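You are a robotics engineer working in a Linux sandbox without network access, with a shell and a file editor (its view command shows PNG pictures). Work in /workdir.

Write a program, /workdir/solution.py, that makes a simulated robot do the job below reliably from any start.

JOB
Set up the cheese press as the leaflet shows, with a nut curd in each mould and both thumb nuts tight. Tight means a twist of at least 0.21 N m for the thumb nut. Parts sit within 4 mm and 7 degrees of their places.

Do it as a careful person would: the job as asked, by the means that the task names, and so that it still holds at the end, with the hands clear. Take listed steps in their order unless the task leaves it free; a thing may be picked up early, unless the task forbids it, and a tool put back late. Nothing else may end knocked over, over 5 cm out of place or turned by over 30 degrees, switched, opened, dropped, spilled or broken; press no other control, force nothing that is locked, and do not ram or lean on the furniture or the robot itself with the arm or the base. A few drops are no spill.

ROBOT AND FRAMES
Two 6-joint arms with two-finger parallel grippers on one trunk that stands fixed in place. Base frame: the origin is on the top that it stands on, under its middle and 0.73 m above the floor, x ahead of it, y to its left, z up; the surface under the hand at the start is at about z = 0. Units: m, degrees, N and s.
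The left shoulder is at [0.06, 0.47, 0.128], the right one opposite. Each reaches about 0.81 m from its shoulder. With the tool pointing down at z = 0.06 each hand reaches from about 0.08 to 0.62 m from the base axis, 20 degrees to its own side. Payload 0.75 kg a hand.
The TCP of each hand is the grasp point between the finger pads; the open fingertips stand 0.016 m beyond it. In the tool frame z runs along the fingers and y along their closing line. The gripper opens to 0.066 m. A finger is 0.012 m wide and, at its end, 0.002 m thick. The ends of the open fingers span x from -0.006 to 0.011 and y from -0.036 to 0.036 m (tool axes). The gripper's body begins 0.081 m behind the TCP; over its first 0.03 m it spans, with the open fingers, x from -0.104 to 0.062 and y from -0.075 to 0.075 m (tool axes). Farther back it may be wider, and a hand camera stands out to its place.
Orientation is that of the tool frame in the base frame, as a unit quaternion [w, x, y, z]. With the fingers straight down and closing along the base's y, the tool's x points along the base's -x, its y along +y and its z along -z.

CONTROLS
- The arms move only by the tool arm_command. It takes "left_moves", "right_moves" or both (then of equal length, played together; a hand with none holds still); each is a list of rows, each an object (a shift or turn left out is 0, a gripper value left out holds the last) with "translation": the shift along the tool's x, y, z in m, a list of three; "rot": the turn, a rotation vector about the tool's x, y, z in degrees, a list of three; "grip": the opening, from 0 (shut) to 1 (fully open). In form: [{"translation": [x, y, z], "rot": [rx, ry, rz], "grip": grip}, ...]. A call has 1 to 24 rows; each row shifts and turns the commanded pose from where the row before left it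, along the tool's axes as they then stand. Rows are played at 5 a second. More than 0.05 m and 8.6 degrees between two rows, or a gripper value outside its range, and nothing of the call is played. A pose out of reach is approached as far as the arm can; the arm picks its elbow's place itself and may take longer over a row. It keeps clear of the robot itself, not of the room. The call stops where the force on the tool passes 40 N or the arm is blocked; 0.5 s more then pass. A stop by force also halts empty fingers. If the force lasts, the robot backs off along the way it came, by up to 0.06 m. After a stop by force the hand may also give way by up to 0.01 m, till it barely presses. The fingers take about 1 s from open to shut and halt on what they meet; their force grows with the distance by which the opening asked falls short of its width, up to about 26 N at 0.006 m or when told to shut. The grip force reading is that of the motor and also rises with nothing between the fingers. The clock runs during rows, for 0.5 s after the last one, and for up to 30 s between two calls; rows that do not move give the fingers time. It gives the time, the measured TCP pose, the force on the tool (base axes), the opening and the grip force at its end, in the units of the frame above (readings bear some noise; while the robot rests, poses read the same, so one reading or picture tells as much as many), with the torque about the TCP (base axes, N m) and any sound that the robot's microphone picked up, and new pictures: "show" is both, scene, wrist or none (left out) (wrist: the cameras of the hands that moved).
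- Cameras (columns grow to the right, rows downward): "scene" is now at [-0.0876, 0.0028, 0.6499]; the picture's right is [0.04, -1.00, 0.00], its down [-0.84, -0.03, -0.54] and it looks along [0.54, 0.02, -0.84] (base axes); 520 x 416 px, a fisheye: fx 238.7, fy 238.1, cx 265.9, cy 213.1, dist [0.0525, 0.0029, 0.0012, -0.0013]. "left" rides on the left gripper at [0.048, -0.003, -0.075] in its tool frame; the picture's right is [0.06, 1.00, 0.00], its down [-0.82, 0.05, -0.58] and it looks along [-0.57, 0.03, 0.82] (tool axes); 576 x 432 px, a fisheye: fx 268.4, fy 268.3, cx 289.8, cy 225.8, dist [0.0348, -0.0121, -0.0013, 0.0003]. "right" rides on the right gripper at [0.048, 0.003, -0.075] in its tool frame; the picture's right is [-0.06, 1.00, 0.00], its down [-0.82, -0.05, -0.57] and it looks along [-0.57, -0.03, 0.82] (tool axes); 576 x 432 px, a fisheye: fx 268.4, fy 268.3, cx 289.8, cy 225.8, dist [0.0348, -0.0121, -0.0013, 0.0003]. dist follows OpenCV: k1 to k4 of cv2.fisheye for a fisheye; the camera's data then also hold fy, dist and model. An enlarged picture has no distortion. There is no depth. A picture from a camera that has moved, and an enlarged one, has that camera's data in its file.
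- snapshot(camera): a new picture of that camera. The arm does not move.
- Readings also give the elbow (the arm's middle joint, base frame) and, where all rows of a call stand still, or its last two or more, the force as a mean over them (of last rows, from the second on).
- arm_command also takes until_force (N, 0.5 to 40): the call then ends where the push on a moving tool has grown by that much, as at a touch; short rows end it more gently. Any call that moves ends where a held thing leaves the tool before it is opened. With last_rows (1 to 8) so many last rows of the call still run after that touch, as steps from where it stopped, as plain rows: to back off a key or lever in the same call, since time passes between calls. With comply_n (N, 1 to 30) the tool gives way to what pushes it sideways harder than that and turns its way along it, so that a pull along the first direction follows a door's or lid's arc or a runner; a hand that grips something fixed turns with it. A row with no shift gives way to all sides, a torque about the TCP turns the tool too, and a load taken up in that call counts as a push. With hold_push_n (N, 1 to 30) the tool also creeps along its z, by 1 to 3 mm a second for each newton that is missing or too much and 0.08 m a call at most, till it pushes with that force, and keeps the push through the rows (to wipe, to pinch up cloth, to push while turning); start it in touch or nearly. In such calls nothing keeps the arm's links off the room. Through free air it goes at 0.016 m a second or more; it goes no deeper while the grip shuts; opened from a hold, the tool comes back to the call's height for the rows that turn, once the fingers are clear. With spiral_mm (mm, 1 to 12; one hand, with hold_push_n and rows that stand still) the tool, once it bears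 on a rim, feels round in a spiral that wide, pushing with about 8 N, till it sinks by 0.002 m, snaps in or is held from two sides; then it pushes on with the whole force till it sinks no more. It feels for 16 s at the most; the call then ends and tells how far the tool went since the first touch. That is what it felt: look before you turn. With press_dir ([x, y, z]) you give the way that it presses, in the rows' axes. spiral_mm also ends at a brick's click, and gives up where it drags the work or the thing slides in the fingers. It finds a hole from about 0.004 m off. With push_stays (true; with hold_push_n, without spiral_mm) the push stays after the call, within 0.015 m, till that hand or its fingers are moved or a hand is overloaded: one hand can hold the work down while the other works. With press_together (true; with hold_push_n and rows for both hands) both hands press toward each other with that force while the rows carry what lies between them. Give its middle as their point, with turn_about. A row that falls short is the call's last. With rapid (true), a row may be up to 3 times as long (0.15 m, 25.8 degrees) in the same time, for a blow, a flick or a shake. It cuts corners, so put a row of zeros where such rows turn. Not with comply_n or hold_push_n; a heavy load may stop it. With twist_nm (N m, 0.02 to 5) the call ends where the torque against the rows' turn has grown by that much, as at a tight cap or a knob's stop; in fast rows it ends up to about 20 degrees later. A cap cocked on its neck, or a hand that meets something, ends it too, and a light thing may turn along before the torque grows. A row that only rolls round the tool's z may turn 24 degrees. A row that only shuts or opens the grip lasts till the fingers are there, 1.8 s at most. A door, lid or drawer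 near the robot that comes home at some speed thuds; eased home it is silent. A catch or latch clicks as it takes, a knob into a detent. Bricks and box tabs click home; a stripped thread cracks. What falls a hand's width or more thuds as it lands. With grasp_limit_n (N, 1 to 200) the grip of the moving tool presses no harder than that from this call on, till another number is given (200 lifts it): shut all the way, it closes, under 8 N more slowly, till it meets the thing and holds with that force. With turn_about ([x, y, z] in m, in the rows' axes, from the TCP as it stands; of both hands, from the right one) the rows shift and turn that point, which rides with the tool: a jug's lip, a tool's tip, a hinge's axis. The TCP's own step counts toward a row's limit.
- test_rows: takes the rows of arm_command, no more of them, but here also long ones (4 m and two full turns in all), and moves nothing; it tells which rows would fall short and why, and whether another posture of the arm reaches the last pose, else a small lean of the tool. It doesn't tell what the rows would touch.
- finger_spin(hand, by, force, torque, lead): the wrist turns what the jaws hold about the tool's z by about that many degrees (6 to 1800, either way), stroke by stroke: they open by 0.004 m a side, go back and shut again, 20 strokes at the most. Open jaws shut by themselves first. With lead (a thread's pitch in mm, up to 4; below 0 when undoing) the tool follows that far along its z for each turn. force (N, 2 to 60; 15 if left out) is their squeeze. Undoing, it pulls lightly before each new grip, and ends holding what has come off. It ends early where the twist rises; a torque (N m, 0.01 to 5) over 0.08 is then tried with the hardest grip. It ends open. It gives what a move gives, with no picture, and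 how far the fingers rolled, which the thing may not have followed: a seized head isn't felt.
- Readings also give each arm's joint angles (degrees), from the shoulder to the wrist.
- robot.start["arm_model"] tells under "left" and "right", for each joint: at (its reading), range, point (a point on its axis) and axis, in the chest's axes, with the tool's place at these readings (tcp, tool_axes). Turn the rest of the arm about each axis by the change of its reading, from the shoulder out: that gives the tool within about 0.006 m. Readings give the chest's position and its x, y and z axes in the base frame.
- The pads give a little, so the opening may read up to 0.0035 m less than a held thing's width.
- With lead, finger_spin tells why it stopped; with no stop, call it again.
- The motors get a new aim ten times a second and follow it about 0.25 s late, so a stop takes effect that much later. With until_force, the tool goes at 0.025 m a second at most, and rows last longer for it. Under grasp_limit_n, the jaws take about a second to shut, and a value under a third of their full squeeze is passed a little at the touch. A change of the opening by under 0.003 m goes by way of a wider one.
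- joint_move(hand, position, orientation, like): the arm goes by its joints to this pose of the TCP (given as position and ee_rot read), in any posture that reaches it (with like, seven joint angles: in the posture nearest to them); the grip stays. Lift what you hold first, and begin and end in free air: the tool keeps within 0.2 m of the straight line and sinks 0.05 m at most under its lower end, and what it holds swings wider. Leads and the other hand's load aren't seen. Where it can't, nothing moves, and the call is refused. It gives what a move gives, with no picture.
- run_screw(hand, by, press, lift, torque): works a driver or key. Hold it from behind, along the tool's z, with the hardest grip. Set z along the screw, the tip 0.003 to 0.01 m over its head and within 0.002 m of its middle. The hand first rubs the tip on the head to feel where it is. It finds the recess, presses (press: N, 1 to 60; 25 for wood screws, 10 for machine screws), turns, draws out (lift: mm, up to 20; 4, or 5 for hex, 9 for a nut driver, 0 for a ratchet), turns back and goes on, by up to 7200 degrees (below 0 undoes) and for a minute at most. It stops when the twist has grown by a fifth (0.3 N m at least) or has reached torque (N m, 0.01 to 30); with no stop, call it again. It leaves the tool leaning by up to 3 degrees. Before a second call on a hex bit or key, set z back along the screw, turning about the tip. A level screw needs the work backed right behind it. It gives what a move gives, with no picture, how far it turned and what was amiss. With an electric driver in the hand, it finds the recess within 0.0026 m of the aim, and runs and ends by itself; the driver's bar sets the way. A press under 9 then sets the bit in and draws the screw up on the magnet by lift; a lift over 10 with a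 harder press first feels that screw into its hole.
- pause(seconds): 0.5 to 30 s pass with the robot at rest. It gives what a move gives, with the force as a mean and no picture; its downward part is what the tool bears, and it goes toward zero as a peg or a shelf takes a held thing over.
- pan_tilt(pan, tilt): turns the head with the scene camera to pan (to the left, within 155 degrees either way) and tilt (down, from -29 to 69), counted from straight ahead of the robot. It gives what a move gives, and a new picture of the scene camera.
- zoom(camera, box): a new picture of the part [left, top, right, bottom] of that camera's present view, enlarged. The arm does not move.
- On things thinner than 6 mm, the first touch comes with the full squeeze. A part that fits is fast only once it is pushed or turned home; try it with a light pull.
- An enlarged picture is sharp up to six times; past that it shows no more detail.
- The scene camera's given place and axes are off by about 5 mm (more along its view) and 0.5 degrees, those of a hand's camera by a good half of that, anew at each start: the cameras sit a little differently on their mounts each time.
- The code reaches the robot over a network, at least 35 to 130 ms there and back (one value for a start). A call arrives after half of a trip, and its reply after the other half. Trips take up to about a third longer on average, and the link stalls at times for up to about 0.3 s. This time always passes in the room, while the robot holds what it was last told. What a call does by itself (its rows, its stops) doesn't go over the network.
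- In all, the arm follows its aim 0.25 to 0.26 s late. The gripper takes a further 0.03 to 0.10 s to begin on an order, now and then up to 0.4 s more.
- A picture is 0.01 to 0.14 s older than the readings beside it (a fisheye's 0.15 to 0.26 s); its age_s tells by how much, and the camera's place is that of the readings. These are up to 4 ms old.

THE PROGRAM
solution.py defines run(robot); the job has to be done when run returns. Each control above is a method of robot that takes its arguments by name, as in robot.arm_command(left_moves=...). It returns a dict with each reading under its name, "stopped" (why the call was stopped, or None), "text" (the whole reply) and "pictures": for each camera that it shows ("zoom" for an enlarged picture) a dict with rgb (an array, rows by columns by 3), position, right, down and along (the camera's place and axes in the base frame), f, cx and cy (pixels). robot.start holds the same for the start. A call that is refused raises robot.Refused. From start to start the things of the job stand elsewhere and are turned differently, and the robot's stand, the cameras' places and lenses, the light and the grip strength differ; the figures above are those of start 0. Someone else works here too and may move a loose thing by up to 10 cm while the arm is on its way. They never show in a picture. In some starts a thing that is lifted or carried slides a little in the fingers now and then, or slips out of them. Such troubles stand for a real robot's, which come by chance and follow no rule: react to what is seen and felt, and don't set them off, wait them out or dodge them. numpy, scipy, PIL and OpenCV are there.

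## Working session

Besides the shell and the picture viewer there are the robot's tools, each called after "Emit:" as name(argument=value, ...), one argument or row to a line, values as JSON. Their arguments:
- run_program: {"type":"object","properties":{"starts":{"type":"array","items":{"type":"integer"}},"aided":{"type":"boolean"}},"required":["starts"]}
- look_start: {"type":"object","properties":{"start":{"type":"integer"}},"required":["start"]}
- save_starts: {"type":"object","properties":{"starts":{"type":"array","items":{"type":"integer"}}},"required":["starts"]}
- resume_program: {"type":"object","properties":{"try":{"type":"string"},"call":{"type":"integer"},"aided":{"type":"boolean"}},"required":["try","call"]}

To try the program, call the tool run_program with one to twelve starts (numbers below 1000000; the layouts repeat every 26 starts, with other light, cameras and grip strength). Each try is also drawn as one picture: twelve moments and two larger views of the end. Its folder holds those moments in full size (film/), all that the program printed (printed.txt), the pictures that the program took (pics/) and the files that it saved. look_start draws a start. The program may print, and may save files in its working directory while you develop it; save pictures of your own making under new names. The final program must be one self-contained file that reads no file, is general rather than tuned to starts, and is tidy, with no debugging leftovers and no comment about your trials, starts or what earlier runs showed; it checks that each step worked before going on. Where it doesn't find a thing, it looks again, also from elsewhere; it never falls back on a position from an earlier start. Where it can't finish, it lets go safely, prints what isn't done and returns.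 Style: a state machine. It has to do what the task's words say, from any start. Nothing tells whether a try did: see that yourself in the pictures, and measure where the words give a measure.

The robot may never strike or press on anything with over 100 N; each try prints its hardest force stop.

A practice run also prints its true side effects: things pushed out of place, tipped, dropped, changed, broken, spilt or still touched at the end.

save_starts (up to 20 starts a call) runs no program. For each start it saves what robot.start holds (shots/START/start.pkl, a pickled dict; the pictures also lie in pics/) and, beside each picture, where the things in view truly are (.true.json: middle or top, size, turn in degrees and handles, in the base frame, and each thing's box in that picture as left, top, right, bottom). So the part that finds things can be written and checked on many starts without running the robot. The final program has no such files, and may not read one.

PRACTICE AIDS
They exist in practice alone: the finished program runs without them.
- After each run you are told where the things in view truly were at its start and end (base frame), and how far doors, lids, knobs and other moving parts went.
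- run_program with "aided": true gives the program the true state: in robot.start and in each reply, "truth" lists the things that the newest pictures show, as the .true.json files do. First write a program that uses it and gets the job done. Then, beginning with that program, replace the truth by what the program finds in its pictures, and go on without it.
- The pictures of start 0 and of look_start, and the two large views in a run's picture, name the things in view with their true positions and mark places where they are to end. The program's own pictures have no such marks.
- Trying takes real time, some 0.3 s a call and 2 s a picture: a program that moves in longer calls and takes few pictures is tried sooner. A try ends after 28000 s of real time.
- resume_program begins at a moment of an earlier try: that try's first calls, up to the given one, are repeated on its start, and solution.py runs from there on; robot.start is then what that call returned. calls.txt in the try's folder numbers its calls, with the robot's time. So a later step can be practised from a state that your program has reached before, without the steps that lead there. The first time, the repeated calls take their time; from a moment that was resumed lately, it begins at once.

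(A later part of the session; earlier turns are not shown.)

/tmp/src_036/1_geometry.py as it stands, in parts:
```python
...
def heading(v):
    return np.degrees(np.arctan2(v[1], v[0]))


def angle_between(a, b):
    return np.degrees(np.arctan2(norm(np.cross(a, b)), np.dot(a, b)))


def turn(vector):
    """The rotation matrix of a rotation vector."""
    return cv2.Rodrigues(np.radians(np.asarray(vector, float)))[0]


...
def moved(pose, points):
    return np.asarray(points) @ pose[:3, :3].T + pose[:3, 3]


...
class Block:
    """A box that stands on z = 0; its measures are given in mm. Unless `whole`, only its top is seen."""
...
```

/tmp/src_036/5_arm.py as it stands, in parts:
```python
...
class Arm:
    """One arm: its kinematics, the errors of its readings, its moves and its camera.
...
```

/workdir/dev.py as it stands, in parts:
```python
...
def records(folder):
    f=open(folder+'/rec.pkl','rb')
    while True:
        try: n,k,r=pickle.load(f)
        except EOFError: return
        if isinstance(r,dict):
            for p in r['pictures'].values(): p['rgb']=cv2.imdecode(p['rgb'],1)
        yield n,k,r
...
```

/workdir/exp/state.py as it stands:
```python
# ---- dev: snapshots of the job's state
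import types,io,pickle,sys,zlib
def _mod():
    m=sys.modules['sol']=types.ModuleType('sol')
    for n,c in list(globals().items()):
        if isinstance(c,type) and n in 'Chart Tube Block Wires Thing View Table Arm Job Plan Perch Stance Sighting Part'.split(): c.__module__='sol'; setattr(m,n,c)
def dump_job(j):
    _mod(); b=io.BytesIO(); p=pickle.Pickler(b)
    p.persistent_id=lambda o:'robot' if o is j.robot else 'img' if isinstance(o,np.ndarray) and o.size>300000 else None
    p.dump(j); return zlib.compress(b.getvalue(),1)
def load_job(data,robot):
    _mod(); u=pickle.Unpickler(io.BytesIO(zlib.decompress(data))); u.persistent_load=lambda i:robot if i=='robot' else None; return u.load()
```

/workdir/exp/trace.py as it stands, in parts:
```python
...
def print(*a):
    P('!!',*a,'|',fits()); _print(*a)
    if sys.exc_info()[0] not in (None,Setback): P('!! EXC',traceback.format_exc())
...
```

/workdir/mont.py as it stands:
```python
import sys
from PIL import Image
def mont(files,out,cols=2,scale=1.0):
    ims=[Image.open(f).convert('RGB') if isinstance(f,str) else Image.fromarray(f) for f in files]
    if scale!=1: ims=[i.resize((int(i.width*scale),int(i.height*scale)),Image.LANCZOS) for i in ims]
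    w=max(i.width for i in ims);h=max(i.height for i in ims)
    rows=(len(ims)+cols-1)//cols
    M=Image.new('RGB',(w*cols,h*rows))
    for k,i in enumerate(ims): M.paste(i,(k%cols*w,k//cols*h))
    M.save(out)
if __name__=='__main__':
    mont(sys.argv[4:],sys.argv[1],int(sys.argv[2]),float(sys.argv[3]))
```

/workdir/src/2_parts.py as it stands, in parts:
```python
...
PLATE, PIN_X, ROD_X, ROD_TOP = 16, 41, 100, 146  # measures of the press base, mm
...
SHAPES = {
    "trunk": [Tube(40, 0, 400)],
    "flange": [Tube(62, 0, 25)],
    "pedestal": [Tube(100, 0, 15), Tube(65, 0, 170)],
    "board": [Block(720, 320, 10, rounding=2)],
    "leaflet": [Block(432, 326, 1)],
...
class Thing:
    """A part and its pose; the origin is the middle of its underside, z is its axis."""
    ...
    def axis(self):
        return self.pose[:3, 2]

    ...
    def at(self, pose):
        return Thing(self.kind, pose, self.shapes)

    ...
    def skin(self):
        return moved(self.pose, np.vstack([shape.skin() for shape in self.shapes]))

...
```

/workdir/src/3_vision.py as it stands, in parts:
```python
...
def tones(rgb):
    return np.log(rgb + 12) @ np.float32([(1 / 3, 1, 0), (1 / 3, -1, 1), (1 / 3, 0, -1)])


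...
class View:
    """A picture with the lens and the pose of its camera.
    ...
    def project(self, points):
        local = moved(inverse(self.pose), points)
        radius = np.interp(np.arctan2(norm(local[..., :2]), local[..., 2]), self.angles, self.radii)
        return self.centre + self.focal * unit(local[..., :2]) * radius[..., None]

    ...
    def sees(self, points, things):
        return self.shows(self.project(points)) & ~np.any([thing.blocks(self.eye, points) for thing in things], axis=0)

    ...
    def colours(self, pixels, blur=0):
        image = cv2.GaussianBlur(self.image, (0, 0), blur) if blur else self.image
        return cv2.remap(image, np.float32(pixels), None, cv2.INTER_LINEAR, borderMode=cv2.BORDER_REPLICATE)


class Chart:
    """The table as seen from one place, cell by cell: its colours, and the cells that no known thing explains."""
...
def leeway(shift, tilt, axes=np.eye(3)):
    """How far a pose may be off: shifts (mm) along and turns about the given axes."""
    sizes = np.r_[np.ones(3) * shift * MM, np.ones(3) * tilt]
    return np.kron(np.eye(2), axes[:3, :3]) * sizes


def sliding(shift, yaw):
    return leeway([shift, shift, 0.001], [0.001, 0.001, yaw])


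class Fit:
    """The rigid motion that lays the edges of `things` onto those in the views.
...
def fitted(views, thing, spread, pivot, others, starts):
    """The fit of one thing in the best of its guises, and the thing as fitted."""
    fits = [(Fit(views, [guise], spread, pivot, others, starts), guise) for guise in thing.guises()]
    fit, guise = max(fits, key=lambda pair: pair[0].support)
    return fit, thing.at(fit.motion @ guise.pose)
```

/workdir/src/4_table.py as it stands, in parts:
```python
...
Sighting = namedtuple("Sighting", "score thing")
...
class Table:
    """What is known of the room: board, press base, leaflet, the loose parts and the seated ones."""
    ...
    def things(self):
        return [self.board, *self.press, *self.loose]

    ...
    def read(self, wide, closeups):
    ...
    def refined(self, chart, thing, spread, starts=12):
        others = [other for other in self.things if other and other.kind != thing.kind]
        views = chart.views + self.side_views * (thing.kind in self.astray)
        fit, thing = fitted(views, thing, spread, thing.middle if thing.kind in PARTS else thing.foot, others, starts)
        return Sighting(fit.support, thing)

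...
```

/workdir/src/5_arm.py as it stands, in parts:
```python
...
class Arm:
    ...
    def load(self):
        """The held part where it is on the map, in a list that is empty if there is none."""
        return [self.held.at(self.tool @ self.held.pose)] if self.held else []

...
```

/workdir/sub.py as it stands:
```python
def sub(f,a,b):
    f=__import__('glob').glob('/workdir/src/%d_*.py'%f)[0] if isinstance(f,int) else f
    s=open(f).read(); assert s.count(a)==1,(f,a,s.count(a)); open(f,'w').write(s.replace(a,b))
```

```bash
cd /workdir && cat > exp/bs2.py <<'E'
exec(open('dev.py').read())
_i=Fit.__init__; L=[]
def ini(s,views,things,*a,**k):
    _i(s,views,things,*a,**k)
    if things[0].kind=='base':
        b=things[0].at(s.motion@things[0].pose); L.append('%s%.2f/%.1f'%('n' if b.shapes is SHAPES['base'] else 'g',s.support,angle_between(Z,b.axis)))
Fit.__init__=ini
Table.find_loose=Table.find_leaflet=lambda *a:None; Chart.explain=lambda *a:None
for d in sorted(sum((glob.glob('runs/%s*'%a) for a in sys.argv[2:]),[])):
    if int(d.split('start')[1])%26 not in eval(sys.argv[1]): continue
    R=records(d); start=next(R)[2]
    for n,k,r in R:
        if n=='pan_tilt': break
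    wide=View(r['pictures']['scene']); V=[View(next(R)[2]['pictures']['zoom']) for _ in range(8)]
    rb=type('R',(),{'start':start}); T=Table(None,[Arm(rb,s) for s in('left','right')]); L.clear()
    T.read(wide,V); print(d[5:],' '.join(L),T.base.middle*1000,np.degrees(T.base.axis[:2]),flush=True)
E
python3 exp/bs2.py '(3,9,20,14,7,0)' 021 025 030 032 035 038
```

```text
021_start26 n0.74/0.0 g0.70/0.0 n0.74/0.0 g0.70/0.0 n0.74/0.0 g0.69/0.0 [ 246.94 -197.89   83.  ] [0. 0.]
021_start29 n0.58/0.0 g0.62/0.0 n0.58/0.0 g0.62/0.0 n0.57/0.0 g0.63/0.0 n0.66/0.9 g0.66/0.6 [ 243.69 -123.78   81.12] [-0.88 -0.17]
021_start33 n0.73/0.0 g0.72/0.0 n0.74/0.0 g0.73/0.0 n0.74/0.0 g0.74/0.0 n0.75/0.2 g0.74/0.1 [ 296.82 -143.06   83.  ] [-0.  0.]
021_start35 n0.69/0.0 g0.73/0.0 n0.68/0.0 g0.73/0.0 n0.68/0.0 g0.73/0.0 n0.67/1.0 g0.74/0.4 [245.26  75.81  83.95] [0.45 0.02]
025_start33 n0.75/0.0 g0.74/0.0 n0.75/0.0 g0.73/0.0 n0.76/0.0 g0.74/0.0 n0.76/0.2 g0.75/0.1 [ 296.72 -142.94   83.  ] [-0. -0.]
025_start35 n0.66/0.0 g0.73/0.0 n0.67/0.0 g0.73/0.0 n0.66/0.0 g0.73/0.0 n0.68/0.9 g0.74/0.5 [246.31  76.09  83.96] [0.46 0.02]
025_start52 n0.75/0.0 g0.71/0.0 n0.75/0.0 g0.71/0.0 n0.75/0.0 g0.71/0.0 [ 242.38 -184.26   83.  ] [0. 0.]
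030_start78 n0.75/0.0 g0.72/0.0 n0.75/0.0 g0.72/0.0 n0.76/0.0 g0.72/0.0 [ 250.39 -191.18   83.  ] [0. 0.]
030_start85 n0.74/0.0 g0.73/0.0 n0.74/0.0 g0.73/0.0 n0.74/0.0 g0.73/0.0 n0.74/0.3 g0.73/0.2 [ 286.62 -154.61   83.  ] [-0. -0.]
032_start104 n0.77/0.0 g0.72/0.0 n0.77/0.0 g0.72/0.0 n0.77/0.0 g0.72/0.0 [ 254.42 -191.71   83.  ] [0. 0.]
032_start107 n0.63/0.0 g0.64/0.0 n0.63/0.0 g0.64/0.0 n0.61/0.0 g0.64/0.0 n0.68/0.8 g0.67/0.5 [ 239.04 -135.63   81.34] [-0.77 -0.16]
032_start111 n0.74/0.0 g0.73/0.0 n0.74/0.0 g0.74/0.0 n0.74/0.0 g0.74/0.0 n0.75/0.1 g0.74/0.2 [ 294.95 -150.91   83.  ] [-0.  0.]
032_start113 n0.68/0.0 g0.72/0.0 n0.69/0.0 g0.72/0.0 n0.68/0.0 g0.72/0.0 n0.72/0.9 g0.73/0.3 [255.51  74.01  83.  ] [-0. -0.]
035_start139 n0.65/0.0 g0.72/0.0 n0.65/0.0 g0.73/0.0 n0.65/0.0 g0.72/0.0 n0.70/0.8 g0.74/0.2 [254.37  71.17  83.  ] [-0. -0.]
038_start14 n0.61/8.6 g0.74/8.6 n0.54/8.6 g0.74/8.6 n0.61/7.6 g0.59/7.6 n0.65/7.7 g0.79/8.7 [166.77 151.65  80.08] [-8.67 -0.16]
038_start20 n0.68/0.0 g0.56/0.0 n0.68/0.0 g0.57/0.0 n0.68/0.0 g0.56/0.0 n0.79/0.8 g0.59/1.0 [264.95 -76.15  81.4 ] [-0.79 -0.18]
```

```bash
cd /workdir && cat > exp/gl.py <<'E'
exec(open('dev.py').read())
for d in sorted(sum((glob.glob('runs/%s*'%a) for a in sys.argv[1:]),[])):
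    F=open(d+'/states.pkl','rb'); pickle.load(F); j=load_job(pickle.load(F)[2],None); T=j.table
    for n,k,r in records(d):
        if n=='pan_tilt': break
    v=T.overview; v.image=np.float32(r['pictures']['scene']['rgb'])
    c=v.colours(v.project(moved(T.base.pose,T.base.shapes[0].skin()*[.9,.9,1]))[None])[0]
    print(d[5:],np.percentile(c.mean(1),[10,50,90]).round(),np.percentile(tones(c)[:,0]-v.green[0],[10,50,90]))
E
python3 exp/gl.py 030 032 038
```

```text
Traceback (most recent call last):
  File "/workdir/exp/gl.py", line 8, in <module>
    print(d[5:],np.percentile(c.mean(1),[10,50,90]).round(),np.percentile(tones(c)[:,0]-v.green[0],[10,50,90]))
                                                                                        ~~~~~~~^^^
TypeError: 'NoneType' object is not subscriptable
```

```bash
cd /workdir && sed -i "s/^    c=v.colours/    Chart(v); c=v.colours/" exp/gl.py && python3 exp/gl.py 030 032 038 | paste - - 
```

```text
030_start78 [ 93. 108. 135.] [-0.08  0.05  0.25]	030_start80 [109. 124. 146.] [-0.11  0.01  0.16]
030_start82 [ 95. 109. 141.] [-0.12  0.    0.25]	030_start84 [ 96. 110. 134.] [-0.05  0.08  0.26]
030_start85 [ 94. 106. 135.] [-0.12 -0.01  0.21]	030_start88 [106. 120. 139.] [-0.09  0.02  0.16]
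032_start104 [ 82.  97. 124.] [-0.05  0.1   0.32]	032_start105 [ 93. 104. 122.] [-0.11 -0.01  0.14]
032_start106 [ 79.  90. 107.] [-0.06  0.05  0.2 ]	032_start107 [ 83. 113. 168.] [-0.04  0.23  0.6 ]
032_start108 [ 88. 102. 137.] [-0.05  0.07  0.34]	032_start109 [ 99. 114. 135.] [-0.06  0.07  0.22]
032_start110 [103. 116. 138.] [0.06 0.16 0.32]	032_start111 [ 80.  91. 120.] [-0.08  0.04  0.28]
032_start112 [ 92. 105. 124.] [-0.08  0.04  0.19]	032_start113 [ 96. 126. 195.] [0.01 0.26 0.66]
032_start114 [135. 150. 171.] [-0.04  0.05  0.18]	032_start116 [ 90. 101. 116.] [-0.07  0.03  0.15]
038_start14 [244. 254. 255.] [0.77 0.8  0.81]	038_start20 [ 92. 118. 170.] [-0.01  0.21  0.55]
038_start23 [ 91. 104. 126.] [-0.07  0.04  0.22]	038_start24 [ 89. 100. 119.] [-0.06  0.05  0.2 ]
```

```bash
cd /workdir && cp /tmp/src_036/2_parts.py /tmp/src_036/3_vision.py src/ && PYTHONPATH=. python3 - <<'E'
from sub import sub
sub(4,'''        fit, base = fitted(chart.views, base, leeway([2, 2, 0.1], [0.05, 1, 0.6], turn(Z * heading(out))), hinge, (), 60)
        return Sighting(fit.support, base)
''','''        fit = Fit(chart.views, [base], leeway([2, 2, 0.1], [0.05, 1, 0.6], turn(Z * heading(out))), hinge, starts=60)
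        return Sighting(fit.support, base.at(fit.motion @ base.pose))
''')
sub(4,'''        score, base = self.refined(chart, self.base, sliding(1.5, 0.7)) if self.base else (0, None)
''','''        score, base = self.refined(chart, self.as_lit(self.base), sliding(1.5, 0.7)) if self.base else (0, None)
''')
sub(4,"self.base = self.base or base\n",'self.base = self.base or Thing("base", base.pose)\n')
sub(4,'''self.refined(chart, Thing("base", plate.pose), sliding(3, 2), 40)''','''self.refined(chart, self.as_lit(plate), sliding(3, 2), 40)''')
sub(4,'''    def scan_for_base(self, chart):''','''    def as_lit(self, base):
        """The base as the scene camera shows it: in a glare, its outline is that of the flat part of its top."""
        view, points = self.overview, base.skin()
        glaring = tones(view.colours(view.project(points)[None]))[0, :, 0] > view.green[0] + 0.55
        seen = view.sees(points, self.seated.values())
        plate = Block(247, 87, PLATE) if (glaring & seen).sum() > 0.4 * seen.sum() else SHAPES["base"][0]
        return Thing("base", base.pose, [plate, *SHAPES["base"][1:]])

    def scan_for_base(self, chart):''')
E
sed -i "s/'n' if b.shapes is SHAPES\['base'\]/'n' if b.shapes[0] is SHAPES['base'][0]/" exp/bs2.py; python3 exp/bs2.py '(3,9,20,14)' 021 025 030 032 035 038; awk 'length>120' src/*.py; python3 -c "S=26;exec(open('exp/mock.py').read())"; grep '^==' /tmp/mock.txt | cut -c1-110; python3 build.py exp/trace.py
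```

```text
021_start29 n0.58/0.0 n0.58/0.0 n0.57/0.0 n0.66/0.9 [ 243.69 -123.78   81.11] [-0.88 -0.17]
021_start35 n0.69/0.0 n0.68/0.0 n0.68/0.0 n0.67/1.0 [247.1   76.29  80.95] [-1.01 -0.07]
025_start35 n0.66/0.0 n0.67/0.0 n0.66/0.0 n0.68/0.9 [248.18  76.58  81.19] [-0.9  -0.07]
032_start107 n0.63/0.0 n0.63/0.0 n0.61/0.0 n0.69/0.8 [ 239.05 -135.64   81.32] [-0.78 -0.16]
032_start113 n0.68/0.0 n0.69/0.0 n0.68/0.0 n0.72/0.9 [257.11  74.44  81.17] [-0.9  -0.07]
035_start139 n0.65/0.0 n0.65/0.0 n0.65/0.0 n0.70/0.9 [255.97  71.6   81.23] [-0.88 -0.07]
038_start14 g0.74/8.6 g0.74/8.6 g0.59/7.6 g0.79/8.7 [166.75 151.64  80.02] [-8.7  -0.18]
038_start20 n0.68/0.0 n0.68/0.0 n0.68/0.0 n0.79/0.8 [264.95 -76.15  81.4 ] [-0.79 -0.18]
The press is set up and both thumb nuts are tight.
== disc ('disc', 1) right cost 0.1 at [ 310.7 -369.2   10. ] tilt 0 pitch 0 x 3 spot None
== disc None left cost 5.2 at [208.9 179.4  10. ] tilt 0 pitch 0 x 3 spot [120.   63.1   0. ]
== disc ('disc', -1) right cost 1.3 at [120.   63.1   0. ] tilt 0 pitch 0 x 3 spot None
== mould ('mould', -1) right cost -0.5 at [ 527.9 -401.5    0. ] tilt 0 pitch 0 x 3 spot None
== mould None left cost 4.5 at [417.6 255.8  10. ] tilt 0 pitch 0 x 3 spot [120.    3.1   0. ]
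== mould ('mould', 1) right cost 0.4 at [120.    3.1   0. ] tilt 0 pitch 0 x 3 spot None
== curd ('curd', 1) right cost -0.4 at [203.2 -18.3  10. ] tilt 0 pitch 0 x 3 spot None
== curd ('curd', -1) right cost -0.1 at [293.4   2.6  10. ] tilt 0 pitch 0 x 3 spot None
== follower ('follower', 1) right cost 0.3 at [ 206.9 -439.8   10. ] tilt 0 pitch 0 x 3 spot None
== follower None left cost 3.8 at [372.8 182.7  10. ] tilt 0 pitch 0 x 3 spot [135.    3.1   0. ]
== follower ('follower', -1) right cost -0.3 at [135.    3.1   0. ] tilt 0 pitch 0 x 3 spot None
== bar ('bar', 0) right cost 0.9 at [409.9 -67.   10. ] tilt 0 pitch 0 x -22 spot None
== spring ('spring', -1) right cost -0.4 at [ 398.1 -402.6   10. ] tilt 0 pitch 0 x 3 spot None
== spring ('spring', 1) right cost 3.3 at [459.7 -44.1  10. ] tilt 0 pitch 15 x -1 spot None
== nut ('nut', -1) right cost 0.2 at [ 340.5 -472.1    2.9] tilt 15 pitch 0 x 3 spot None
== nut None left cost 5.3 at [311.2 247.   10. ] tilt 0 pitch 0 x 3 spot [120.    3.1   0. ]
== nut ('nut', 1) right cost 1.4 at [120.    3.1   0. ] tilt 0 pitch 0 x 3 spot None
== perch ('nut', -1) right stroke 280 lean 0 [  62.1   14.    85.    -0.    79.7 -140. ]
== perch ('nut', 1) right stroke 280 lean 0 [  47.6  -19.6  124.5   -0.    74.1 -140. ]
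== perch ('nut', -1) right stroke 280 lean 0 [  62.1   14.2   86.    -0.    78.5 -140. ]
2040 lines
```

Emit:
run_program(
  starts=[39,40,41,42,43,44,45,46,47,48,49,50],
)

```text
start 39: the program ran to its end; ended at 1157 s after 855 calls; force stops 0; side effects: none; picture: runs/042_start39/film.png
truly, at the start (base frame, m): press base middle [0.242, -0.104, 0.083], turned -96.0 degrees; drain disc middle [0.244, 0.26, 0.015], turned 81.0 degrees; drain disc middle [0.357, -0.411, 0.015], turned 10.0 degrees; cheese mould middle [0.524, 0.215, 0.031], turned -150.0 degrees; cheese mould middle [0.221, -0.41, 0.035], turned -40.0 degrees; nut curd middle [0.252, 0.181, 0.024], turned 73.0 degrees; nut curd middle [0.343, -0.232, 0.024], turned 132.0 degrees; wooden follower middle [0.328, 0.168, 0.028], turned -173.0 degrees; wooden follower middle [0.17, -0.304, 0.026], turned 123.0 degrees; press spring middle [0.434, 0.281, 0.008], turned 6.0 degrees; press spring middle [0.455, -0.208, 0.022], turned 81.0 degrees; cross bar middle [0.417, -0.101, 0.016], turned -91.0 degrees; thumb nut middle [0.303, 0.279, 0.008], turned 96.0 degrees; thumb nut middle [0.28, -0.3, 0.018], turned -126.0 degrees; green prep board middle [0.342, -0.1, 0.005], turned -91.0 degrees; leaflet middle [0.622, -0.183, 0.133], turned -90.0 degrees
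truly, at the end (base frame, m): press base middle [0.241, -0.104, 0.083], turned -96.0 degrees; cheese mould middle [0.237, -0.145, 0.051], turned 164.0 degrees; cheese mould middle [0.246, -0.062, 0.051], turned -24.0 degrees; wooden follower middle [0.246, -0.062, 0.082], turned -8.0 degrees; wooden follower middle [0.237, -0.145, 0.082], turned 89.0 degrees; press spring middle [0.251, -0.005, 0.124], turned 47.0 degrees; press spring middle [0.231, -0.202, 0.124], turned 44.0 degrees; cross bar middle [0.241, -0.104, 0.106], turned -96.0 degrees; thumb nut middle [0.252, -0.004, 0.144], turned -17.0 degrees; thumb nut middle [0.231, -0.203, 0.144], turned -13.0 degrees; cream cloth middle [0.357, 0.4, 0.009], its own corners [[0.234, 0.305, 0.001], [0.241, 0.456, 0.001], [0.479, 0.5, 0.001], [0.478, 0.34, 0.001]], 43% lying open; red cloth middle [0.339, -0.614, 0.005], its own corners [[0.474, -0.544, 0.001], [0.467, -0.689, 0.001], [0.217, -0.715, 0.001], [0.209, -0.578, 0.001]], 56% lying open; green prep board middle [0.342, -0.1, 0.005], turned -91.0 degrees; leaflet middle [0.622, -0.183, 0.133], turned -90.0 degrees
The press is set up and both thumb nuts are tight.

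start 40: the program ran to its end; ended at 1395 s after 682 calls; force stops 0; side effects: none; picture: runs/042_start40/film.png
truly, at the start (base frame, m): press base middle [0.164, 0.152, 0.079], turned -89.0 degrees; drain disc middle [0.206, -0.116, 0.015], turned -17.0 degrees; drain disc middle [0.301, -0.317, 0.015], turned -91.0 degrees; cheese mould middle [0.507, 0.312, 0.035], turned -137.0 degrees; cheese mould middle [0.484, -0.238, 0.035], turned 2.0 degrees; nut curd middle [0.397, 0.279, 0.024], turned -33.0 degrees; nut curd middle [0.176, -0.341, 0.02], turned 147.0 degrees; wooden follower middle [0.322, 0.262, 0.028], turned 109.0 degrees; wooden follower middle [0.267, -0.207, 0.028], turned -50.0 degrees; press spring middle [0.225, 0.318, 0.022], turned -59.0 degrees; press spring middle [0.283, -0.016, 0.022], turned 7.0 degrees; cross bar middle [0.405, 0.015, 0.016], turned -100.0 degrees; thumb nut middle [0.291, 0.36, 0.012], turned 147.0 degrees; thumb nut middle [0.507, -0.316, 0.018], turned 134.0 degrees; red cloth middle [0.339, -0.514, 0.005], its own corners [[0.474, -0.444, 0.001], [0.467, -0.589, 0.001], [0.217, -0.615, 0.001], [0.209, -0.478, 0.001]], 56% lying open; cream cloth middle [0.357, 0.5, 0.009], its own corners [[0.234, 0.405, 0.001], [0.241, 0.556, 0.001], [0.479, 0.6, 0.001], [0.478, 0.44, 0.001]], 43% lying open
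truly, at the end (base frame, m): press base middle [0.164, 0.152, 0.079], turned -89.0 degrees; drain disc middle [0.173, 0.11, 0.027], turned -106.0 degrees; drain disc middle [0.171, 0.194, 0.027], turned 109.0 degrees; cheese mould middle [0.169, 0.111, 0.047], turned -111.0 degrees; cheese mould middle [0.162, 0.19, 0.05], turned -67.0 degrees; nut curd middle [0.164, 0.19, 0.045], turned -13.0 degrees; nut curd middle [0.176, -0.341, 0.02], turned 147.0 degrees; wooden follower middle [0.322, 0.262, 0.028], turned 109.0 degrees; wooden follower middle [0.267, -0.207, 0.028], turned -50.0 degrees; press spring middle [0.225, 0.318, 0.022], turned -58.0 degrees; press spring middle [0.283, -0.016, 0.022], turned 7.0 degrees; cross bar middle [0.405, 0.015, 0.016], turned -100.0 degrees; thumb nut middle [0.291, 0.361, 0.012], turned 147.0 degrees; thumb nut middle [0.507, -0.316, 0.018], turned 134.0 degrees; cream cloth middle [0.357, 0.5, 0.009], its own corners [[0.234, 0.405, 0.001], [0.241, 0.556, 0.001], [0.479, 0.6, 0.001], [0.478, 0.44, 0.001]], 43% lying open; red cloth middle [0.339, -0.514, 0.005], its own corners [[0.474, -0.444, 0.001], [0.467, -0.589, 0.001], [0.217, -0.615, 0.001], [0.209, -0.478, 0.001]], 56% lying open
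Setback in prepare: a mould is missing under other parts
Setback in search: no mould is to be seen
Setback in search: no mould is to be seen
Setback in search: no mould is to be seen
Setback in search: no mould is to be seen
Not done: 1 x mould to be put on the press; 1 x curd to be put on the press; 2 x follower to be put on the press; 1 x bar to be put on the press; 2 x spring to be put on the press; 2 x nut to be put on the press; 2 x nut to be tightened

start 41: the program ran to its end; ended at 1275 s after 943 calls; force stops 0; side effects: none; picture: runs/042_start41/film.png
truly, at the start (base frame, m): press base middle [0.305, -0.11, 0.083], turned -90.0 degrees; drain disc middle [0.514, 0.229, 0.014], turned -15.0 degrees; drain disc middle [0.451, -0.404, 0.015], turned -20.0 degrees; cheese mould middle [0.246, 0.226, 0.035], turned 53.0 degrees; cheese mould middle [0.428, -0.265, 0.035], turned 12.0 degrees; nut curd middle [0.17, -0.083, 0.019], turned 103.0 degrees; nut curd middle [0.208, -0.249, 0.024], turned -137.0 degrees; wooden follower middle [0.388, 0.205, 0.028], turned 66.0 degrees; wooden follower middle [0.306, -0.481, 0.025], turned 97.0 degrees; press spring middle [0.178, 0.056, 0.012], turned -89.0 degrees; press spring middle [0.2, -0.011, 0.022], turned -13.0 degrees; cross bar middle [0.471, -0.075, 0.016], turned 90.0 degrees; thumb nut middle [0.321, 0.246, 0.018], turned -23.0 degrees; thumb nut middle [0.31, -0.322, 0.018], turned 89.0 degrees; green prep board middle [0.35, -0.11, 0.005], turned -90.0 degrees; cream cloth middle [0.357, 0.4, 0.009], its own corners [[0.234, 0.305, 0.001], [0.241, 0.456, 0.001], [0.479, 0.501, 0.001], [0.478, 0.34, 0.001]], 43% lying open
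truly, at the end (base frame, m): press base middle [0.304, -0.109, 0.083], turned -89.0 degrees; cheese mould middle [0.304, -0.153, 0.051], turned -16.0 degrees; cheese mould middle [0.302, -0.068, 0.051], turned 6.0 degrees; wooden follower middle [0.302, -0.069, 0.082], turned -117.0 degrees; wooden follower middle [0.303, -0.153, 0.082], turned 68.0 degrees; press spring middle [0.302, -0.009, 0.124], turned -94.0 degrees; press spring middle [0.304, -0.209, 0.124], turned 18.0 degrees; cross bar middle [0.303, -0.11, 0.106], turned 91.0 degrees; thumb nut middle [0.303, -0.009, 0.144], turned -169.0 degrees; thumb nut middle [0.305, -0.209, 0.144], turned -150.0 degrees; cream cloth middle [0.357, 0.4, 0.009], its own corners [[0.234, 0.305, 0.001], [0.241, 0.456, 0.001], [0.479, 0.501, 0.001], [0.478, 0.34, 0.001]], 43% lying open; red cloth middle [0.34, -0.614, 0.005], its own corners [[0.475, -0.544, 0.001], [0.468, -0.689, 0.001], [0.217, -0.715, 0.001], [0.21, -0.578, 0.001]], 56% lying open; green prep board middle [0.35, -0.11, 0.005], turned -90.0 degrees; leaflet middle [0.623, -0.11, 0.133], turned -90.0 degrees
Setback in reach: the mould is no longer where it was
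The press is set up and both thumb nuts are tight.

start 42: the program ran to its end; ended at 1171 s after 900 calls; force stops 0; side effects: none; picture: runs/042_start42/film.png
truly, at the start (base frame, m): press base middle [0.299, -0.111, 0.083], turned -90.0 degrees; drain disc middle [0.48, 0.239, 0.015], turned 127.0 degrees; drain disc middle [0.247, -0.465, 0.015], turned -175.0 degrees; cheese mould middle [0.376, 0.2, 0.035], turned 8.0 degrees; cheese mould middle [0.505, -0.463, 0.031], turned -156.0 degrees; nut curd middle [0.164, 0.03, 0.019], turned -67.0 degrees; nut curd middle [0.325, -0.293, 0.024], turned 79.0 degrees; wooden follower middle [0.242, 0.245, 0.028], turned -104.0 degrees; wooden follower middle [0.33, -0.482, 0.025], turned -86.0 degrees; press spring middle [0.195, -0.062, 0.022], turned -151.0 degrees; press spring middle [0.455, -0.335, 0.022], turned 179.0 degrees; cross bar middle [0.448, -0.106, 0.016], turned -68.0 degrees; thumb nut middle [0.387, 0.133, 0.018], turned 171.0 degrees; thumb nut middle [0.189, -0.162, 0.018], turned 15.0 degrees; green prep board middle [0.344, -0.111, 0.005], turned -90.0 degrees; leaflet middle [0.623, -0.11, 0.133], turned -90.0 degrees
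truly, at the end (base frame, m): press base middle [0.296, -0.11, 0.083], turned -88.0 degrees; cheese mould middle [0.297, -0.152, 0.051], turned -35.0 degrees; cheese mould middle [0.295, -0.069, 0.051], turned 126.0 degrees; wooden follower middle [0.295, -0.07, 0.082], turned 59.0 degrees; wooden follower middle [0.296, -0.152, 0.082], turned -125.0 degrees; press spring middle [0.293, -0.01, 0.124], turned -180.0 degrees; press spring middle [0.3, -0.208, 0.124], turned 163.0 degrees; cross bar middle [0.296, -0.109, 0.106], turned -88.0 degrees; thumb nut middle [0.293, -0.01, 0.144], turned 145.0 degrees; thumb nut middle [0.299, -0.209, 0.144], turned 152.0 degrees; cream cloth middle [0.357, 0.4, 0.009], its own corners [[0.234, 0.305, 0.001], [0.241, 0.456, 0.001], [0.479, 0.5, 0.001], [0.478, 0.34, 0.001]], 43% lying open; red cloth middle [0.339, -0.614, 0.005], its own corners [[0.474, -0.544, 0.001], [0.467, -0.689, 0.001], [0.217, -0.715, 0.001], [0.209, -0.578, 0.001]], 56% lying open; green prep board middle [0.345, -0.11, 0.005], turned -90.0 degrees; leaflet middle [0.623, -0.11, 0.133], turned -90.0 degrees
Setback in carry: the left arm stopped in row 20 (left hand): the held thing left the tool; the commanded pose is now the measured one
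The press is set up and both thumb nuts are tight.

start 43: the program ran to its end; ended at 1349 s after 952 calls; force stops 0; side effects: none; picture: runs/042_start43/film.png
truly, at the start (base frame, m): press base middle [0.305, -0.11, 0.083], turned -90.0 degrees; drain disc middle [0.198, 0.235, 0.015], turned 163.0 degrees; drain disc middle [0.351, -0.35, 0.015], turned -177.0 degrees; cheese mould middle [0.337, 0.082, 0.035], turned 133.0 degrees; cheese mould middle [0.54, -0.377, 0.025], turned -88.0 degrees; nut curd middle [0.165, -0.145, 0.014], turned 91.0 degrees; nut curd middle [0.176, -0.29, 0.02], turned -14.0 degrees; wooden follower middle [0.21, 0.041, 0.028], turned -11.0 degrees; wooden follower middle [0.42, -0.452, 0.028], turned -127.0 degrees; press spring middle [0.292, 0.165, 0.022], turned -36.0 degrees; press spring middle [0.379, -0.138, 0.022], turned 123.0 degrees; cross bar middle [0.455, 0.064, 0.016], turned 86.0 degrees; thumb nut middle [0.324, 0.247, 0.018], turned 0.0 degrees; thumb nut middle [0.47, -0.338, 0.018], turned 171.0 degrees; green prep board middle [0.35, -0.11, 0.005], turned -90.0 degrees; leaflet middle [0.625, -0.11, 0.133], turned -90.0 degrees
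truly, at the end (base frame, m): press base middle [0.304, -0.109, 0.083], turned -90.0 degrees; cheese mould middle [0.304, -0.151, 0.051], turned 72.0 degrees; cheese mould middle [0.304, -0.068, 0.051], turned -118.0 degrees; wooden follower middle [0.304, -0.067, 0.082], turned 39.0 degrees; wooden follower middle [0.305, -0.151, 0.082], turned -137.0 degrees; press spring middle [0.304, -0.011, 0.124], turned 63.0 degrees; press spring middle [0.304, -0.208, 0.124], turned -15.0 degrees; cross bar middle [0.303, -0.11, 0.106], turned -90.0 degrees; thumb nut middle [0.304, -0.009, 0.144], turned -38.0 degrees; thumb nut middle [0.305, -0.209, 0.144], turned -92.0 degrees; cream cloth middle [0.357, 0.4, 0.009], its own corners [[0.234, 0.305, 0.001], [0.241, 0.456, 0.001], [0.479, 0.5, 0.001], [0.478, 0.34, 0.001]], 43% lying open; red cloth middle [0.339, -0.614, 0.005], its own corners [[0.474, -0.544, 0.001], [0.467, -0.689, 0.001], [0.217, -0.715, 0.001], [0.209, -0.578, 0.001]], 56% lying open; green prep board middle [0.35, -0.11, 0.005], turned -90.0 degrees; leaflet middle [0.625, -0.11, 0.133], turned -90.0 degrees
Setback in carry: the left arm stopped in row 12 (left hand): the held thing left the tool; the commanded pose is now the measured one
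The press is set up and both thumb nuts are tight.

start 44: the program ran to its end; ended at 1092 s after 808 calls; force stops 0; side effects: none; picture: runs/042_start44/film.png
truly, at the start (base frame, m): press base middle [0.296, -0.056, 0.083], turned -90.0 degrees; drain disc middle [0.331, 0.342, 0.005], turned -89.0 degrees; drain disc middle [0.216, -0.415, 0.015], turned -32.0 degrees; cheese mould middle [0.531, 0.255, 0.025], turned 114.0 degrees; cheese mould middle [0.336, -0.321, 0.035], turned 109.0 degrees; nut curd middle [0.308, 0.231, 0.024], turned -155.0 degrees; nut curd middle [0.203, -0.029, 0.024], turned -80.0 degrees; wooden follower middle [0.393, 0.248, 0.028], turned -62.0 degrees; wooden follower middle [0.453, -0.267, 0.028], turned -178.0 degrees; press spring middle [0.416, 0.081, 0.022], turned 132.0 degrees; press spring middle [0.256, -0.27, 0.022], turned 40.0 degrees; cross bar middle [0.442, -0.093, 0.016], turned -66.0 degrees; thumb nut middle [0.268, 0.323, 0.008], turned 54.0 degrees; thumb nut middle [0.351, -0.395, 0.018], turned 71.0 degrees; green prep board middle [0.341, -0.056, 0.005], turned -90.0 degrees; cream cloth middle [0.357, 0.45, 0.009], its own corners [[0.234, 0.355, 0.001], [0.241, 0.506, 0.001], [0.479, 0.551, 0.001], [0.478, 0.39, 0.001]], 43% lying open
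truly, at the end (base frame, m): press base middle [0.297, -0.056, 0.083], turned -90.0 degrees; cheese mould middle [0.297, -0.097, 0.051], turned 134.0 degrees; cheese mould middle [0.297, -0.015, 0.051], turned 99.0 degrees; wooden follower middle [0.297, -0.015, 0.082], turned -42.0 degrees; wooden follower middle [0.296, -0.097, 0.082], turned 151.0 degrees; press spring middle [0.296, 0.043, 0.124], turned 132.0 degrees; press spring middle [0.296, -0.155, 0.124], turned 60.0 degrees; cross bar middle [0.297, -0.057, 0.106], turned -90.0 degrees; thumb nut middle [0.297, 0.044, 0.144], turned -57.0 degrees; thumb nut middle [0.296, -0.156, 0.144], turned -163.0 degrees; cream cloth middle [0.357, 0.45, 0.009], its own corners [[0.234, 0.355, 0.001], [0.241, 0.506, 0.001], [0.479, 0.551, 0.001], [0.478, 0.39, 0.001]], 43% lying open; red cloth middle [0.34, -0.564, 0.005], its own corners [[0.475, -0.494, 0.001], [0.468, -0.639, 0.001], [0.217, -0.665, 0.001], [0.21, -0.528, 0.001]], 56% lying open; green prep board middle [0.341, -0.056, 0.005], turned -90.0 degrees
The press is set up and both thumb nuts are tight.

start 45: the program ran to its end; ended at 1208 s after 859 calls; force stops 1, the hardest at 43 N; side effects: none; picture: runs/042_start45/film.png
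truly, at the start (base frame, m): press base middle [0.248, -0.112, 0.083], turned 92.0 degrees; drain disc middle [0.318, 0.075, 0.015], turned -71.0 degrees; drain disc middle [0.173, -0.339, 0.011], turned 33.0 degrees; cheese mould middle [0.194, 0.085, 0.035], turned -77.0 degrees; cheese mould middle [0.384, -0.376, 0.035], turned 157.0 degrees; nut curd middle [0.355, -0.036, 0.024], turned -24.0 degrees; nut curd middle [0.364, -0.157, 0.024], turned -32.0 degrees; wooden follower middle [0.422, 0.263, 0.024], turned -49.0 degrees; wooden follower middle [0.542, -0.397, 0.018], turned -21.0 degrees; press spring middle [0.355, 0.274, 0.012], turned 89.0 degrees; press spring middle [0.475, -0.057, 0.022], turned 119.0 degrees; cross bar middle [0.425, -0.11, 0.016], turned -90.0 degrees; thumb nut middle [0.179, 0.195, 0.01], turned 180.0 degrees; thumb nut middle [0.202, -0.439, 0.018], turned -27.0 degrees; green prep board middle [0.35, -0.11, 0.005], turned -90.0 degrees; cream cloth middle [0.357, 0.4, 0.009], its own corners [[0.234, 0.305, 0.001], [0.241, 0.456, 0.001], [0.479, 0.5, 0.001], [0.478, 0.34, 0.001]], 43% lying open
truly, at the end (base frame, m): press base middle [0.248, -0.111, 0.083], turned 93.0 degrees; cheese mould middle [0.251, -0.153, 0.051], turned 6.0 degrees; cheese mould middle [0.246, -0.069, 0.051], turned 150.0 degrees; wooden follower middle [0.247, -0.069, 0.082], turned 125.0 degrees; wooden follower middle [0.252, -0.152, 0.082], turned -49.0 degrees; press spring middle [0.242, -0.012, 0.124], turned 112.0 degrees; press spring middle [0.252, -0.21, 0.124], turned 12.0 degrees; cross bar middle [0.248, -0.111, 0.106], turned -87.0 degrees; thumb nut middle [0.243, -0.011, 0.144], turned 127.0 degrees; thumb nut middle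 [0.253, -0.211, 0.144], turned 37.0 degrees; cream cloth middle [0.357, 0.4, 0.009], its own corners [[0.234, 0.305, 0.001], [0.241, 0.456, 0.001], [0.479, 0.5, 0.001], [0.478, 0.34, 0.001]], 43% lying open; red cloth middle [0.339, -0.614, 0.005], its own corners [[0.474, -0.544, 0.001], [0.467, -0.689, 0.001], [0.217, -0.715, 0.001], [0.209, -0.578, 0.001]], 56% lying open; green prep board middle [0.35, -0.109, 0.005], turned -90.0 degrees; leaflet middle [0.632, -0.112, 0.133], turned -90.0 degrees
Setback in align: the right arm stopped in row 2 (right hand): the force on the tool passed its limit at 43 N (the readings are from after the stop); the commanded pose is now the measured one
The press is set up and both thumb nuts are tight.

start 46: the program ran to its end; ended at 1154 s after 859 calls; force stops 0; side effects: none; picture: runs/042_start46/film.png
truly, at the start (base frame, m): press base middle [0.263, -0.069, 0.082], turned 24.0 degrees; drain disc middle [0.115, 0.145, 0.005], turned -68.0 degrees; drain disc middle [0.325, -0.225, 0.015], turned 52.0 degrees; cheese mould middle [0.308, 0.251, 0.035], turned -54.0 degrees; cheese mould middle [0.44, -0.15, 0.035], turned -90.0 degrees; nut curd middle [0.201, 0.385, 0.024], turned -36.0 degrees; nut curd middle [0.308, -0.315, 0.024], turned 132.0 degrees; wooden follower middle [0.489, 0.303, 0.028], turned 44.0 degrees; wooden follower middle [0.215, -0.252, 0.028], turned -150.0 degrees; press spring middle [0.427, 0.315, 0.022], turned -19.0 degrees; press spring middle [0.169, -0.196, 0.012], turned 178.0 degrees; cross bar middle [0.425, 0.04, 0.016], turned -90.0 degrees; thumb nut middle [0.309, 0.418, 0.008], turned 58.0 degrees; thumb nut middle [0.427, -0.269, 0.018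], turned -64.0 degrees; green prep board middle [0.35, 0.04, 0.005], turned -90.0 degrees; leaflet middle [0.631, 0.023, 0.133], turned -90.0 degrees
truly, at the end (base frame, m): press base middle [0.263, -0.068, 0.082], turned 23.0 degrees; cheese mould middle [0.224, -0.084, 0.049], turned -112.0 degrees; cheese mould middle [0.3, -0.052, 0.05], turned -117.0 degrees; wooden follower middle [0.3, -0.052, 0.081], turned 97.0 degrees; wooden follower middle [0.224, -0.083, 0.08], turned -158.0 degrees; press spring middle [0.354, -0.029, 0.124], turned -8.0 degrees; cross bar middle [0.262, -0.067, 0.105], turned -158.0 degrees; thumb nut middle [0.354, -0.029, 0.144], turned -91.0 degrees; thumb nut middle [0.17, -0.106, 0.142], turned -33.0 degrees; red cloth middle [0.339, -0.464, 0.005], its own corners [[0.474, -0.394, 0.001], [0.467, -0.539, 0.001], [0.217, -0.565, 0.001], [0.209, -0.428, 0.001]], 56% lying open; cream cloth middle [0.357, 0.55, 0.009], its own corners [[0.234, 0.455, 0.001], [0.241, 0.606, 0.001], [0.479, 0.65, 0.001], [0.478, 0.49, 0.001]], 43% lying open; green prep board middle [0.35, 0.04, 0.005], turned -90.0 degrees
The press is set up and both thumb nuts are tight.

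start 47: the program ran to its end; ended at 1219 s after 920 calls; force stops 0; side effects: none; picture: runs/042_start47/film.png
truly, at the start (base frame, m): press base middle [0.305, -0.11, 0.083], turned -90.0 degrees; drain disc middle [0.201, -0.144, 0.015], turned -81.0 degrees; drain disc middle [0.211, -0.468, 0.015], turned 24.0 degrees; cheese mould middle [0.534, 0.225, 0.03], turned -24.0 degrees; cheese mould middle [0.416, -0.315, 0.035], turned 158.0 degrees; nut curd middle [0.44, 0.099, 0.024], turned -108.0 degrees; nut curd middle [0.487, -0.204, 0.024], turned -83.0 degrees; wooden follower middle [0.266, 0.078, 0.028], turned -69.0 degrees; wooden follower middle [0.175, -0.281, 0.024], turned 76.0 degrees; press spring middle [0.173, -0.011, 0.012], turned -62.0 degrees; press spring middle [0.249, -0.324, 0.022], turned -24.0 degrees; cross bar middle [0.425, -0.11, 0.016], turned -90.0 degrees; thumb nut middle [0.287, 0.216, 0.018], turned 14.0 degrees; thumb nut middle [0.537, -0.39, 0.008], turned 66.0 degrees; green prep board middle [0.35, -0.11, 0.005], turned -90.0 degrees; cream cloth middle [0.357, 0.4, 0.009], its own corners [[0.234, 0.305, 0.001], [0.241, 0.456, 0.001], [0.479, 0.501, 0.001], [0.478, 0.34, 0.001]], 43% lying open
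truly, at the end (base frame, m): press base middle [0.304, -0.11, 0.083], turned -89.0 degrees; cheese mould middle [0.303, -0.151, 0.051], turned -152.0 degrees; cheese mould middle [0.304, -0.066, 0.051], turned 146.0 degrees; wooden follower middle [0.304, -0.066, 0.082], turned -38.0 degrees; wooden follower middle [0.303, -0.151, 0.082], turned 86.0 degrees; press spring middle [0.301, -0.01, 0.124], turned -61.0 degrees; press spring middle [0.304, -0.21, 0.124], turned -32.0 degrees; cross bar middle [0.304, -0.11, 0.106], turned -89.0 degrees; thumb nut middle [0.302, -0.01, 0.144], turned -118.0 degrees; thumb nut middle [0.305, -0.21, 0.144], turned 59.0 degrees; cream cloth middle [0.357, 0.4, 0.009], its own corners [[0.234, 0.305, 0.001], [0.241, 0.456, 0.001], [0.479, 0.501, 0.001], [0.478, 0.34, 0.001]], 43% lying open; red cloth middle [0.34, -0.614, 0.005], its own corners [[0.475, -0.544, 0.001], [0.468, -0.689, 0.001], [0.217, -0.715, 0.001], [0.21, -0.578, 0.001]], 56% lying open; green prep board middle [0.35, -0.11, 0.005], turned -90.0 degrees; leaflet middle [0.623, -0.11, 0.133], turned -90.0 degrees
Setback in reach: the disc is no longer where it was
The press is set up and both thumb nuts are tight.

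start 48: the program ran to its end; ended at 1225 s after 848 calls; force stops 0; side effects: none; picture: runs/042_start48/film.png
truly, at the start (base frame, m): press base middle [0.305, 0.04, 0.083], turned -90.0 degrees; drain disc middle [0.482, 0.374, 0.015], turned -15.0 degrees; cheese mould middle [0.337, 0.383, 0.035], turned -66.0 degrees; cheese mould middle [0.309, -0.313, 0.035], turned -170.0 degrees; nut curd middle [0.338, 0.277, 0.024], turned -156.0 degrees; nut curd middle [0.311, -0.188, 0.024], turned 81.0 degrees; wooden follower middle [0.192, 0.261, 0.028], turned 100.0 degrees; wooden follower middle [0.22, -0.282, 0.028], turned 56.0 degrees; press spring middle [0.4, 0.301, 0.022], turned 22.0 degrees; press spring middle [0.197, 0.102, 0.022], turned -150.0 degrees; cross bar middle [0.441, 0.103, 0.016], turned 75.0 degrees; thumb nut middle [0.364, 0.21, 0.018], turned 7.0 degrees; thumb nut middle [0.222, -0.082, 0.018], turned 76.0 degrees; green prep board middle [0.35, 0.04, 0.005], turned -90.0 degrees; leaflet middle [0.632, 0.046, 0.133], turned -89.0 degrees; cream cloth middle [0.357, 0.55, 0.009], its own corners [[0.234, 0.455, 0.001], [0.241, 0.606, 0.001], [0.479, 0.65, 0.001], [0.478, 0.49, 0.001]], 43% lying open
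truly, at the end (base frame, m): press base middle [0.306, 0.04, 0.083], turned -90.0 degrees; cheese mould middle [0.304, -0.003, 0.051], turned -56.0 degrees; cheese mould middle [0.306, 0.081, 0.051], turned -179.0 degrees; wooden follower middle [0.306, 0.08, 0.082], turned 110.0 degrees; wooden follower middle [0.304, -0.004, 0.082], turned 46.0 degrees; press spring middle [0.305, 0.14, 0.124], turned 33.0 degrees; press spring middle [0.305, -0.059, 0.124], turned -120.0 degrees; cross bar middle [0.306, 0.04, 0.106], turned 90.0 degrees; thumb nut middle [0.306, 0.14, 0.144], turned -87.0 degrees; thumb nut middle [0.305, -0.06, 0.144], turned -94.0 degrees; red cloth middle [0.339, -0.464, 0.005], its own corners [[0.474, -0.394, 0.001], [0.467, -0.539, 0.001], [0.217, -0.565, 0.001], [0.209, -0.428, 0.001]], 56% lying open; cream cloth middle [0.357, 0.55, 0.009], its own corners [[0.234, 0.455, 0.001], [0.241, 0.606, 0.001], [0.479, 0.65, 0.001], [0.478, 0.49, 0.001]], 43% lying open; green prep board middle [0.35, 0.04, 0.005], turned -90.0 degrees
Setback in grasp: the left arm stopped in row 4 (left hand): the held thing left the tool; the commanded pose is now the measured one
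Setback in reach: the follower is no longer where it was
The press is set up and both thumb nuts are tight.

start 49: the program ran to its end; ended at 1164 s after 925 calls; force stops 0; side effects: none; picture: runs/042_start49/film.png
truly, at the start (base frame, m): press base middle [0.305, -0.11, 0.083], turned -90.0 degrees; drain disc middle [0.177, 0.019, 0.011], turned -75.0 degrees; drain disc middle [0.226, -0.467, 0.015], turned -119.0 degrees; cheese mould middle [0.315, 0.226, 0.035], turned -167.0 degrees; cheese mould middle [0.197, -0.147, 0.035], turned 88.0 degrees; nut curd middle [0.179, 0.163, 0.021], turned -117.0 degrees; nut curd middle [0.241, -0.341, 0.024], turned 19.0 degrees; wooden follower middle [0.538, 0.201, 0.018], turned 86.0 degrees; wooden follower middle [0.386, -0.43, 0.028], turned -64.0 degrees; press spring middle [0.481, 0.114, 0.022], turned -37.0 degrees; press spring middle [0.481, -0.187, 0.022], turned -154.0 degrees; cross bar middle [0.424, -0.062, 0.016], turned 92.0 degrees; thumb nut middle [0.272, 0.12, 0.018], turned -80.0 degrees; thumb nut middle [0.484, -0.434, 0.018], turned -46.0 degrees; green prep board middle [0.35, -0.11, 0.005], turned -90.0 degrees; leaflet middle [0.631, -0.098, 0.133], turned -90.0 degrees
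truly, at the end (base frame, m): press base middle [0.304, -0.11, 0.083], turned -90.0 degrees; cheese mould middle [0.305, -0.151, 0.051], turned -118.0 degrees; cheese mould middle [0.305, -0.067, 0.051], turned 109.0 degrees; wooden follower middle [0.305, -0.068, 0.082], turned -85.0 degrees; wooden follower middle [0.306, -0.151, 0.082], turned -84.0 degrees; press spring middle [0.304, -0.009, 0.124], turned -126.0 degrees; press spring middle [0.304, -0.21, 0.124], turned -152.0 degrees; cross bar middle [0.304, -0.11, 0.106], turned 90.0 degrees; thumb nut middle [0.304, -0.01, 0.144], turned 152.0 degrees; thumb nut middle [0.305, -0.21, 0.144], turned 47.0 degrees; cream cloth middle [0.357, 0.4, 0.009], its own corners [[0.234, 0.305, 0.001], [0.241, 0.456, 0.001], [0.479, 0.501, 0.001], [0.478, 0.34, 0.001]], 43% lying open; red cloth middle [0.34, -0.614, 0.005], its own corners [[0.475, -0.544, 0.001], [0.468, -0.689, 0.001], [0.217, -0.715, 0.001], [0.21, -0.578, 0.001]], 56% lying open; green prep board middle [0.35, -0.11, 0.005], turned -90.0 degrees
Setback in reach: the spring is no longer where it was
The press is set up and both thumb nuts are tight.

start 50: the program ran to its end; ended at 1175 s after 826 calls; force stops 0; side effects: none; picture: runs/042_start50/film.png
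truly, at the start (base frame, m): press base middle [0.305, 0.04, 0.083], turned -90.0 degrees; drain disc middle [0.484, 0.071, 0.015], turned -167.0 degrees; drain disc middle [0.331, -0.258, 0.015], turned -40.0 degrees; cheese mould middle [0.481, 0.308, 0.035], turned 156.0 degrees; cheese mould middle [0.229, -0.194, 0.035], turned -73.0 degrees; nut curd middle [0.221, 0.057, 0.024], turned 171.0 degrees; nut curd middle [0.173, -0.297, 0.02], turned 62.0 degrees; wooden follower middle [0.214, 0.409, 0.026], turned 107.0 degrees; wooden follower middle [0.547, -0.256, 0.018], turned 136.0 degrees; press spring middle [0.469, 0.381, 0.022], turned -107.0 degrees; press spring middle [0.375, 0.081, 0.022], turned 125.0 degrees; cross bar middle [0.425, 0.04, 0.016], turned -90.0 degrees; thumb nut middle [0.183, 0.271, 0.014], turned 20.0 degrees; thumb nut middle [0.198, -0.115, 0.018], turned -132.0 degrees; red cloth middle [0.339, -0.464, 0.005], its own corners [[0.474, -0.394, 0.001], [0.467, -0.539, 0.001], [0.217, -0.565, 0.001], [0.209, -0.428, 0.001]], 56% lying open; cream cloth middle [0.357, 0.55, 0.009], its own corners [[0.234, 0.455, 0.001], [0.241, 0.606, 0.001], [0.479, 0.65, 0.001], [0.478, 0.49, 0.001]], 43% lying open
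truly, at the end (base frame, m): press base middle [0.306, 0.04, 0.083], turned -91.0 degrees; cheese mould middle [0.304, -0.001, 0.051], turned 175.0 degrees; cheese mould middle [0.305, 0.082, 0.051], turned -72.0 degrees; wooden follower middle [0.305, 0.081, 0.082], turned 37.0 degrees; wooden follower middle [0.305, -0.001, 0.082], turned 105.0 degrees; press spring middle [0.306, 0.139, 0.124], turned -84.0 degrees; press spring middle [0.304, -0.059, 0.124], turned -127.0 degrees; cross bar middle [0.306, 0.04, 0.106], turned -90.0 degrees; thumb nut middle [0.307, 0.14, 0.144], turned -5.0 degrees; thumb nut middle [0.305, -0.06, 0.144], turned -14.0 degrees; red cloth middle [0.339, -0.464, 0.005], its own corners [[0.474, -0.394, 0.001], [0.467, -0.539, 0.001], [0.217, -0.565, 0.001], [0.209, -0.428, 0.001]], 56% lying open; cream cloth middle [0.357, 0.55, 0.009], its own corners [[0.234, 0.455, 0.001], [0.241, 0.606, 0.001], [0.479, 0.65, 0.001], [0.478, 0.49, 0.001]], 43% lying open; green prep board middle [0.35, 0.04, 0.005], turned -90.0 degrees
Setback in carry: the left arm stopped in row 9 (left hand): the held thing left the tool; the commanded pose is now the measured one
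The press is set up and both thumb nuts are tight.
```

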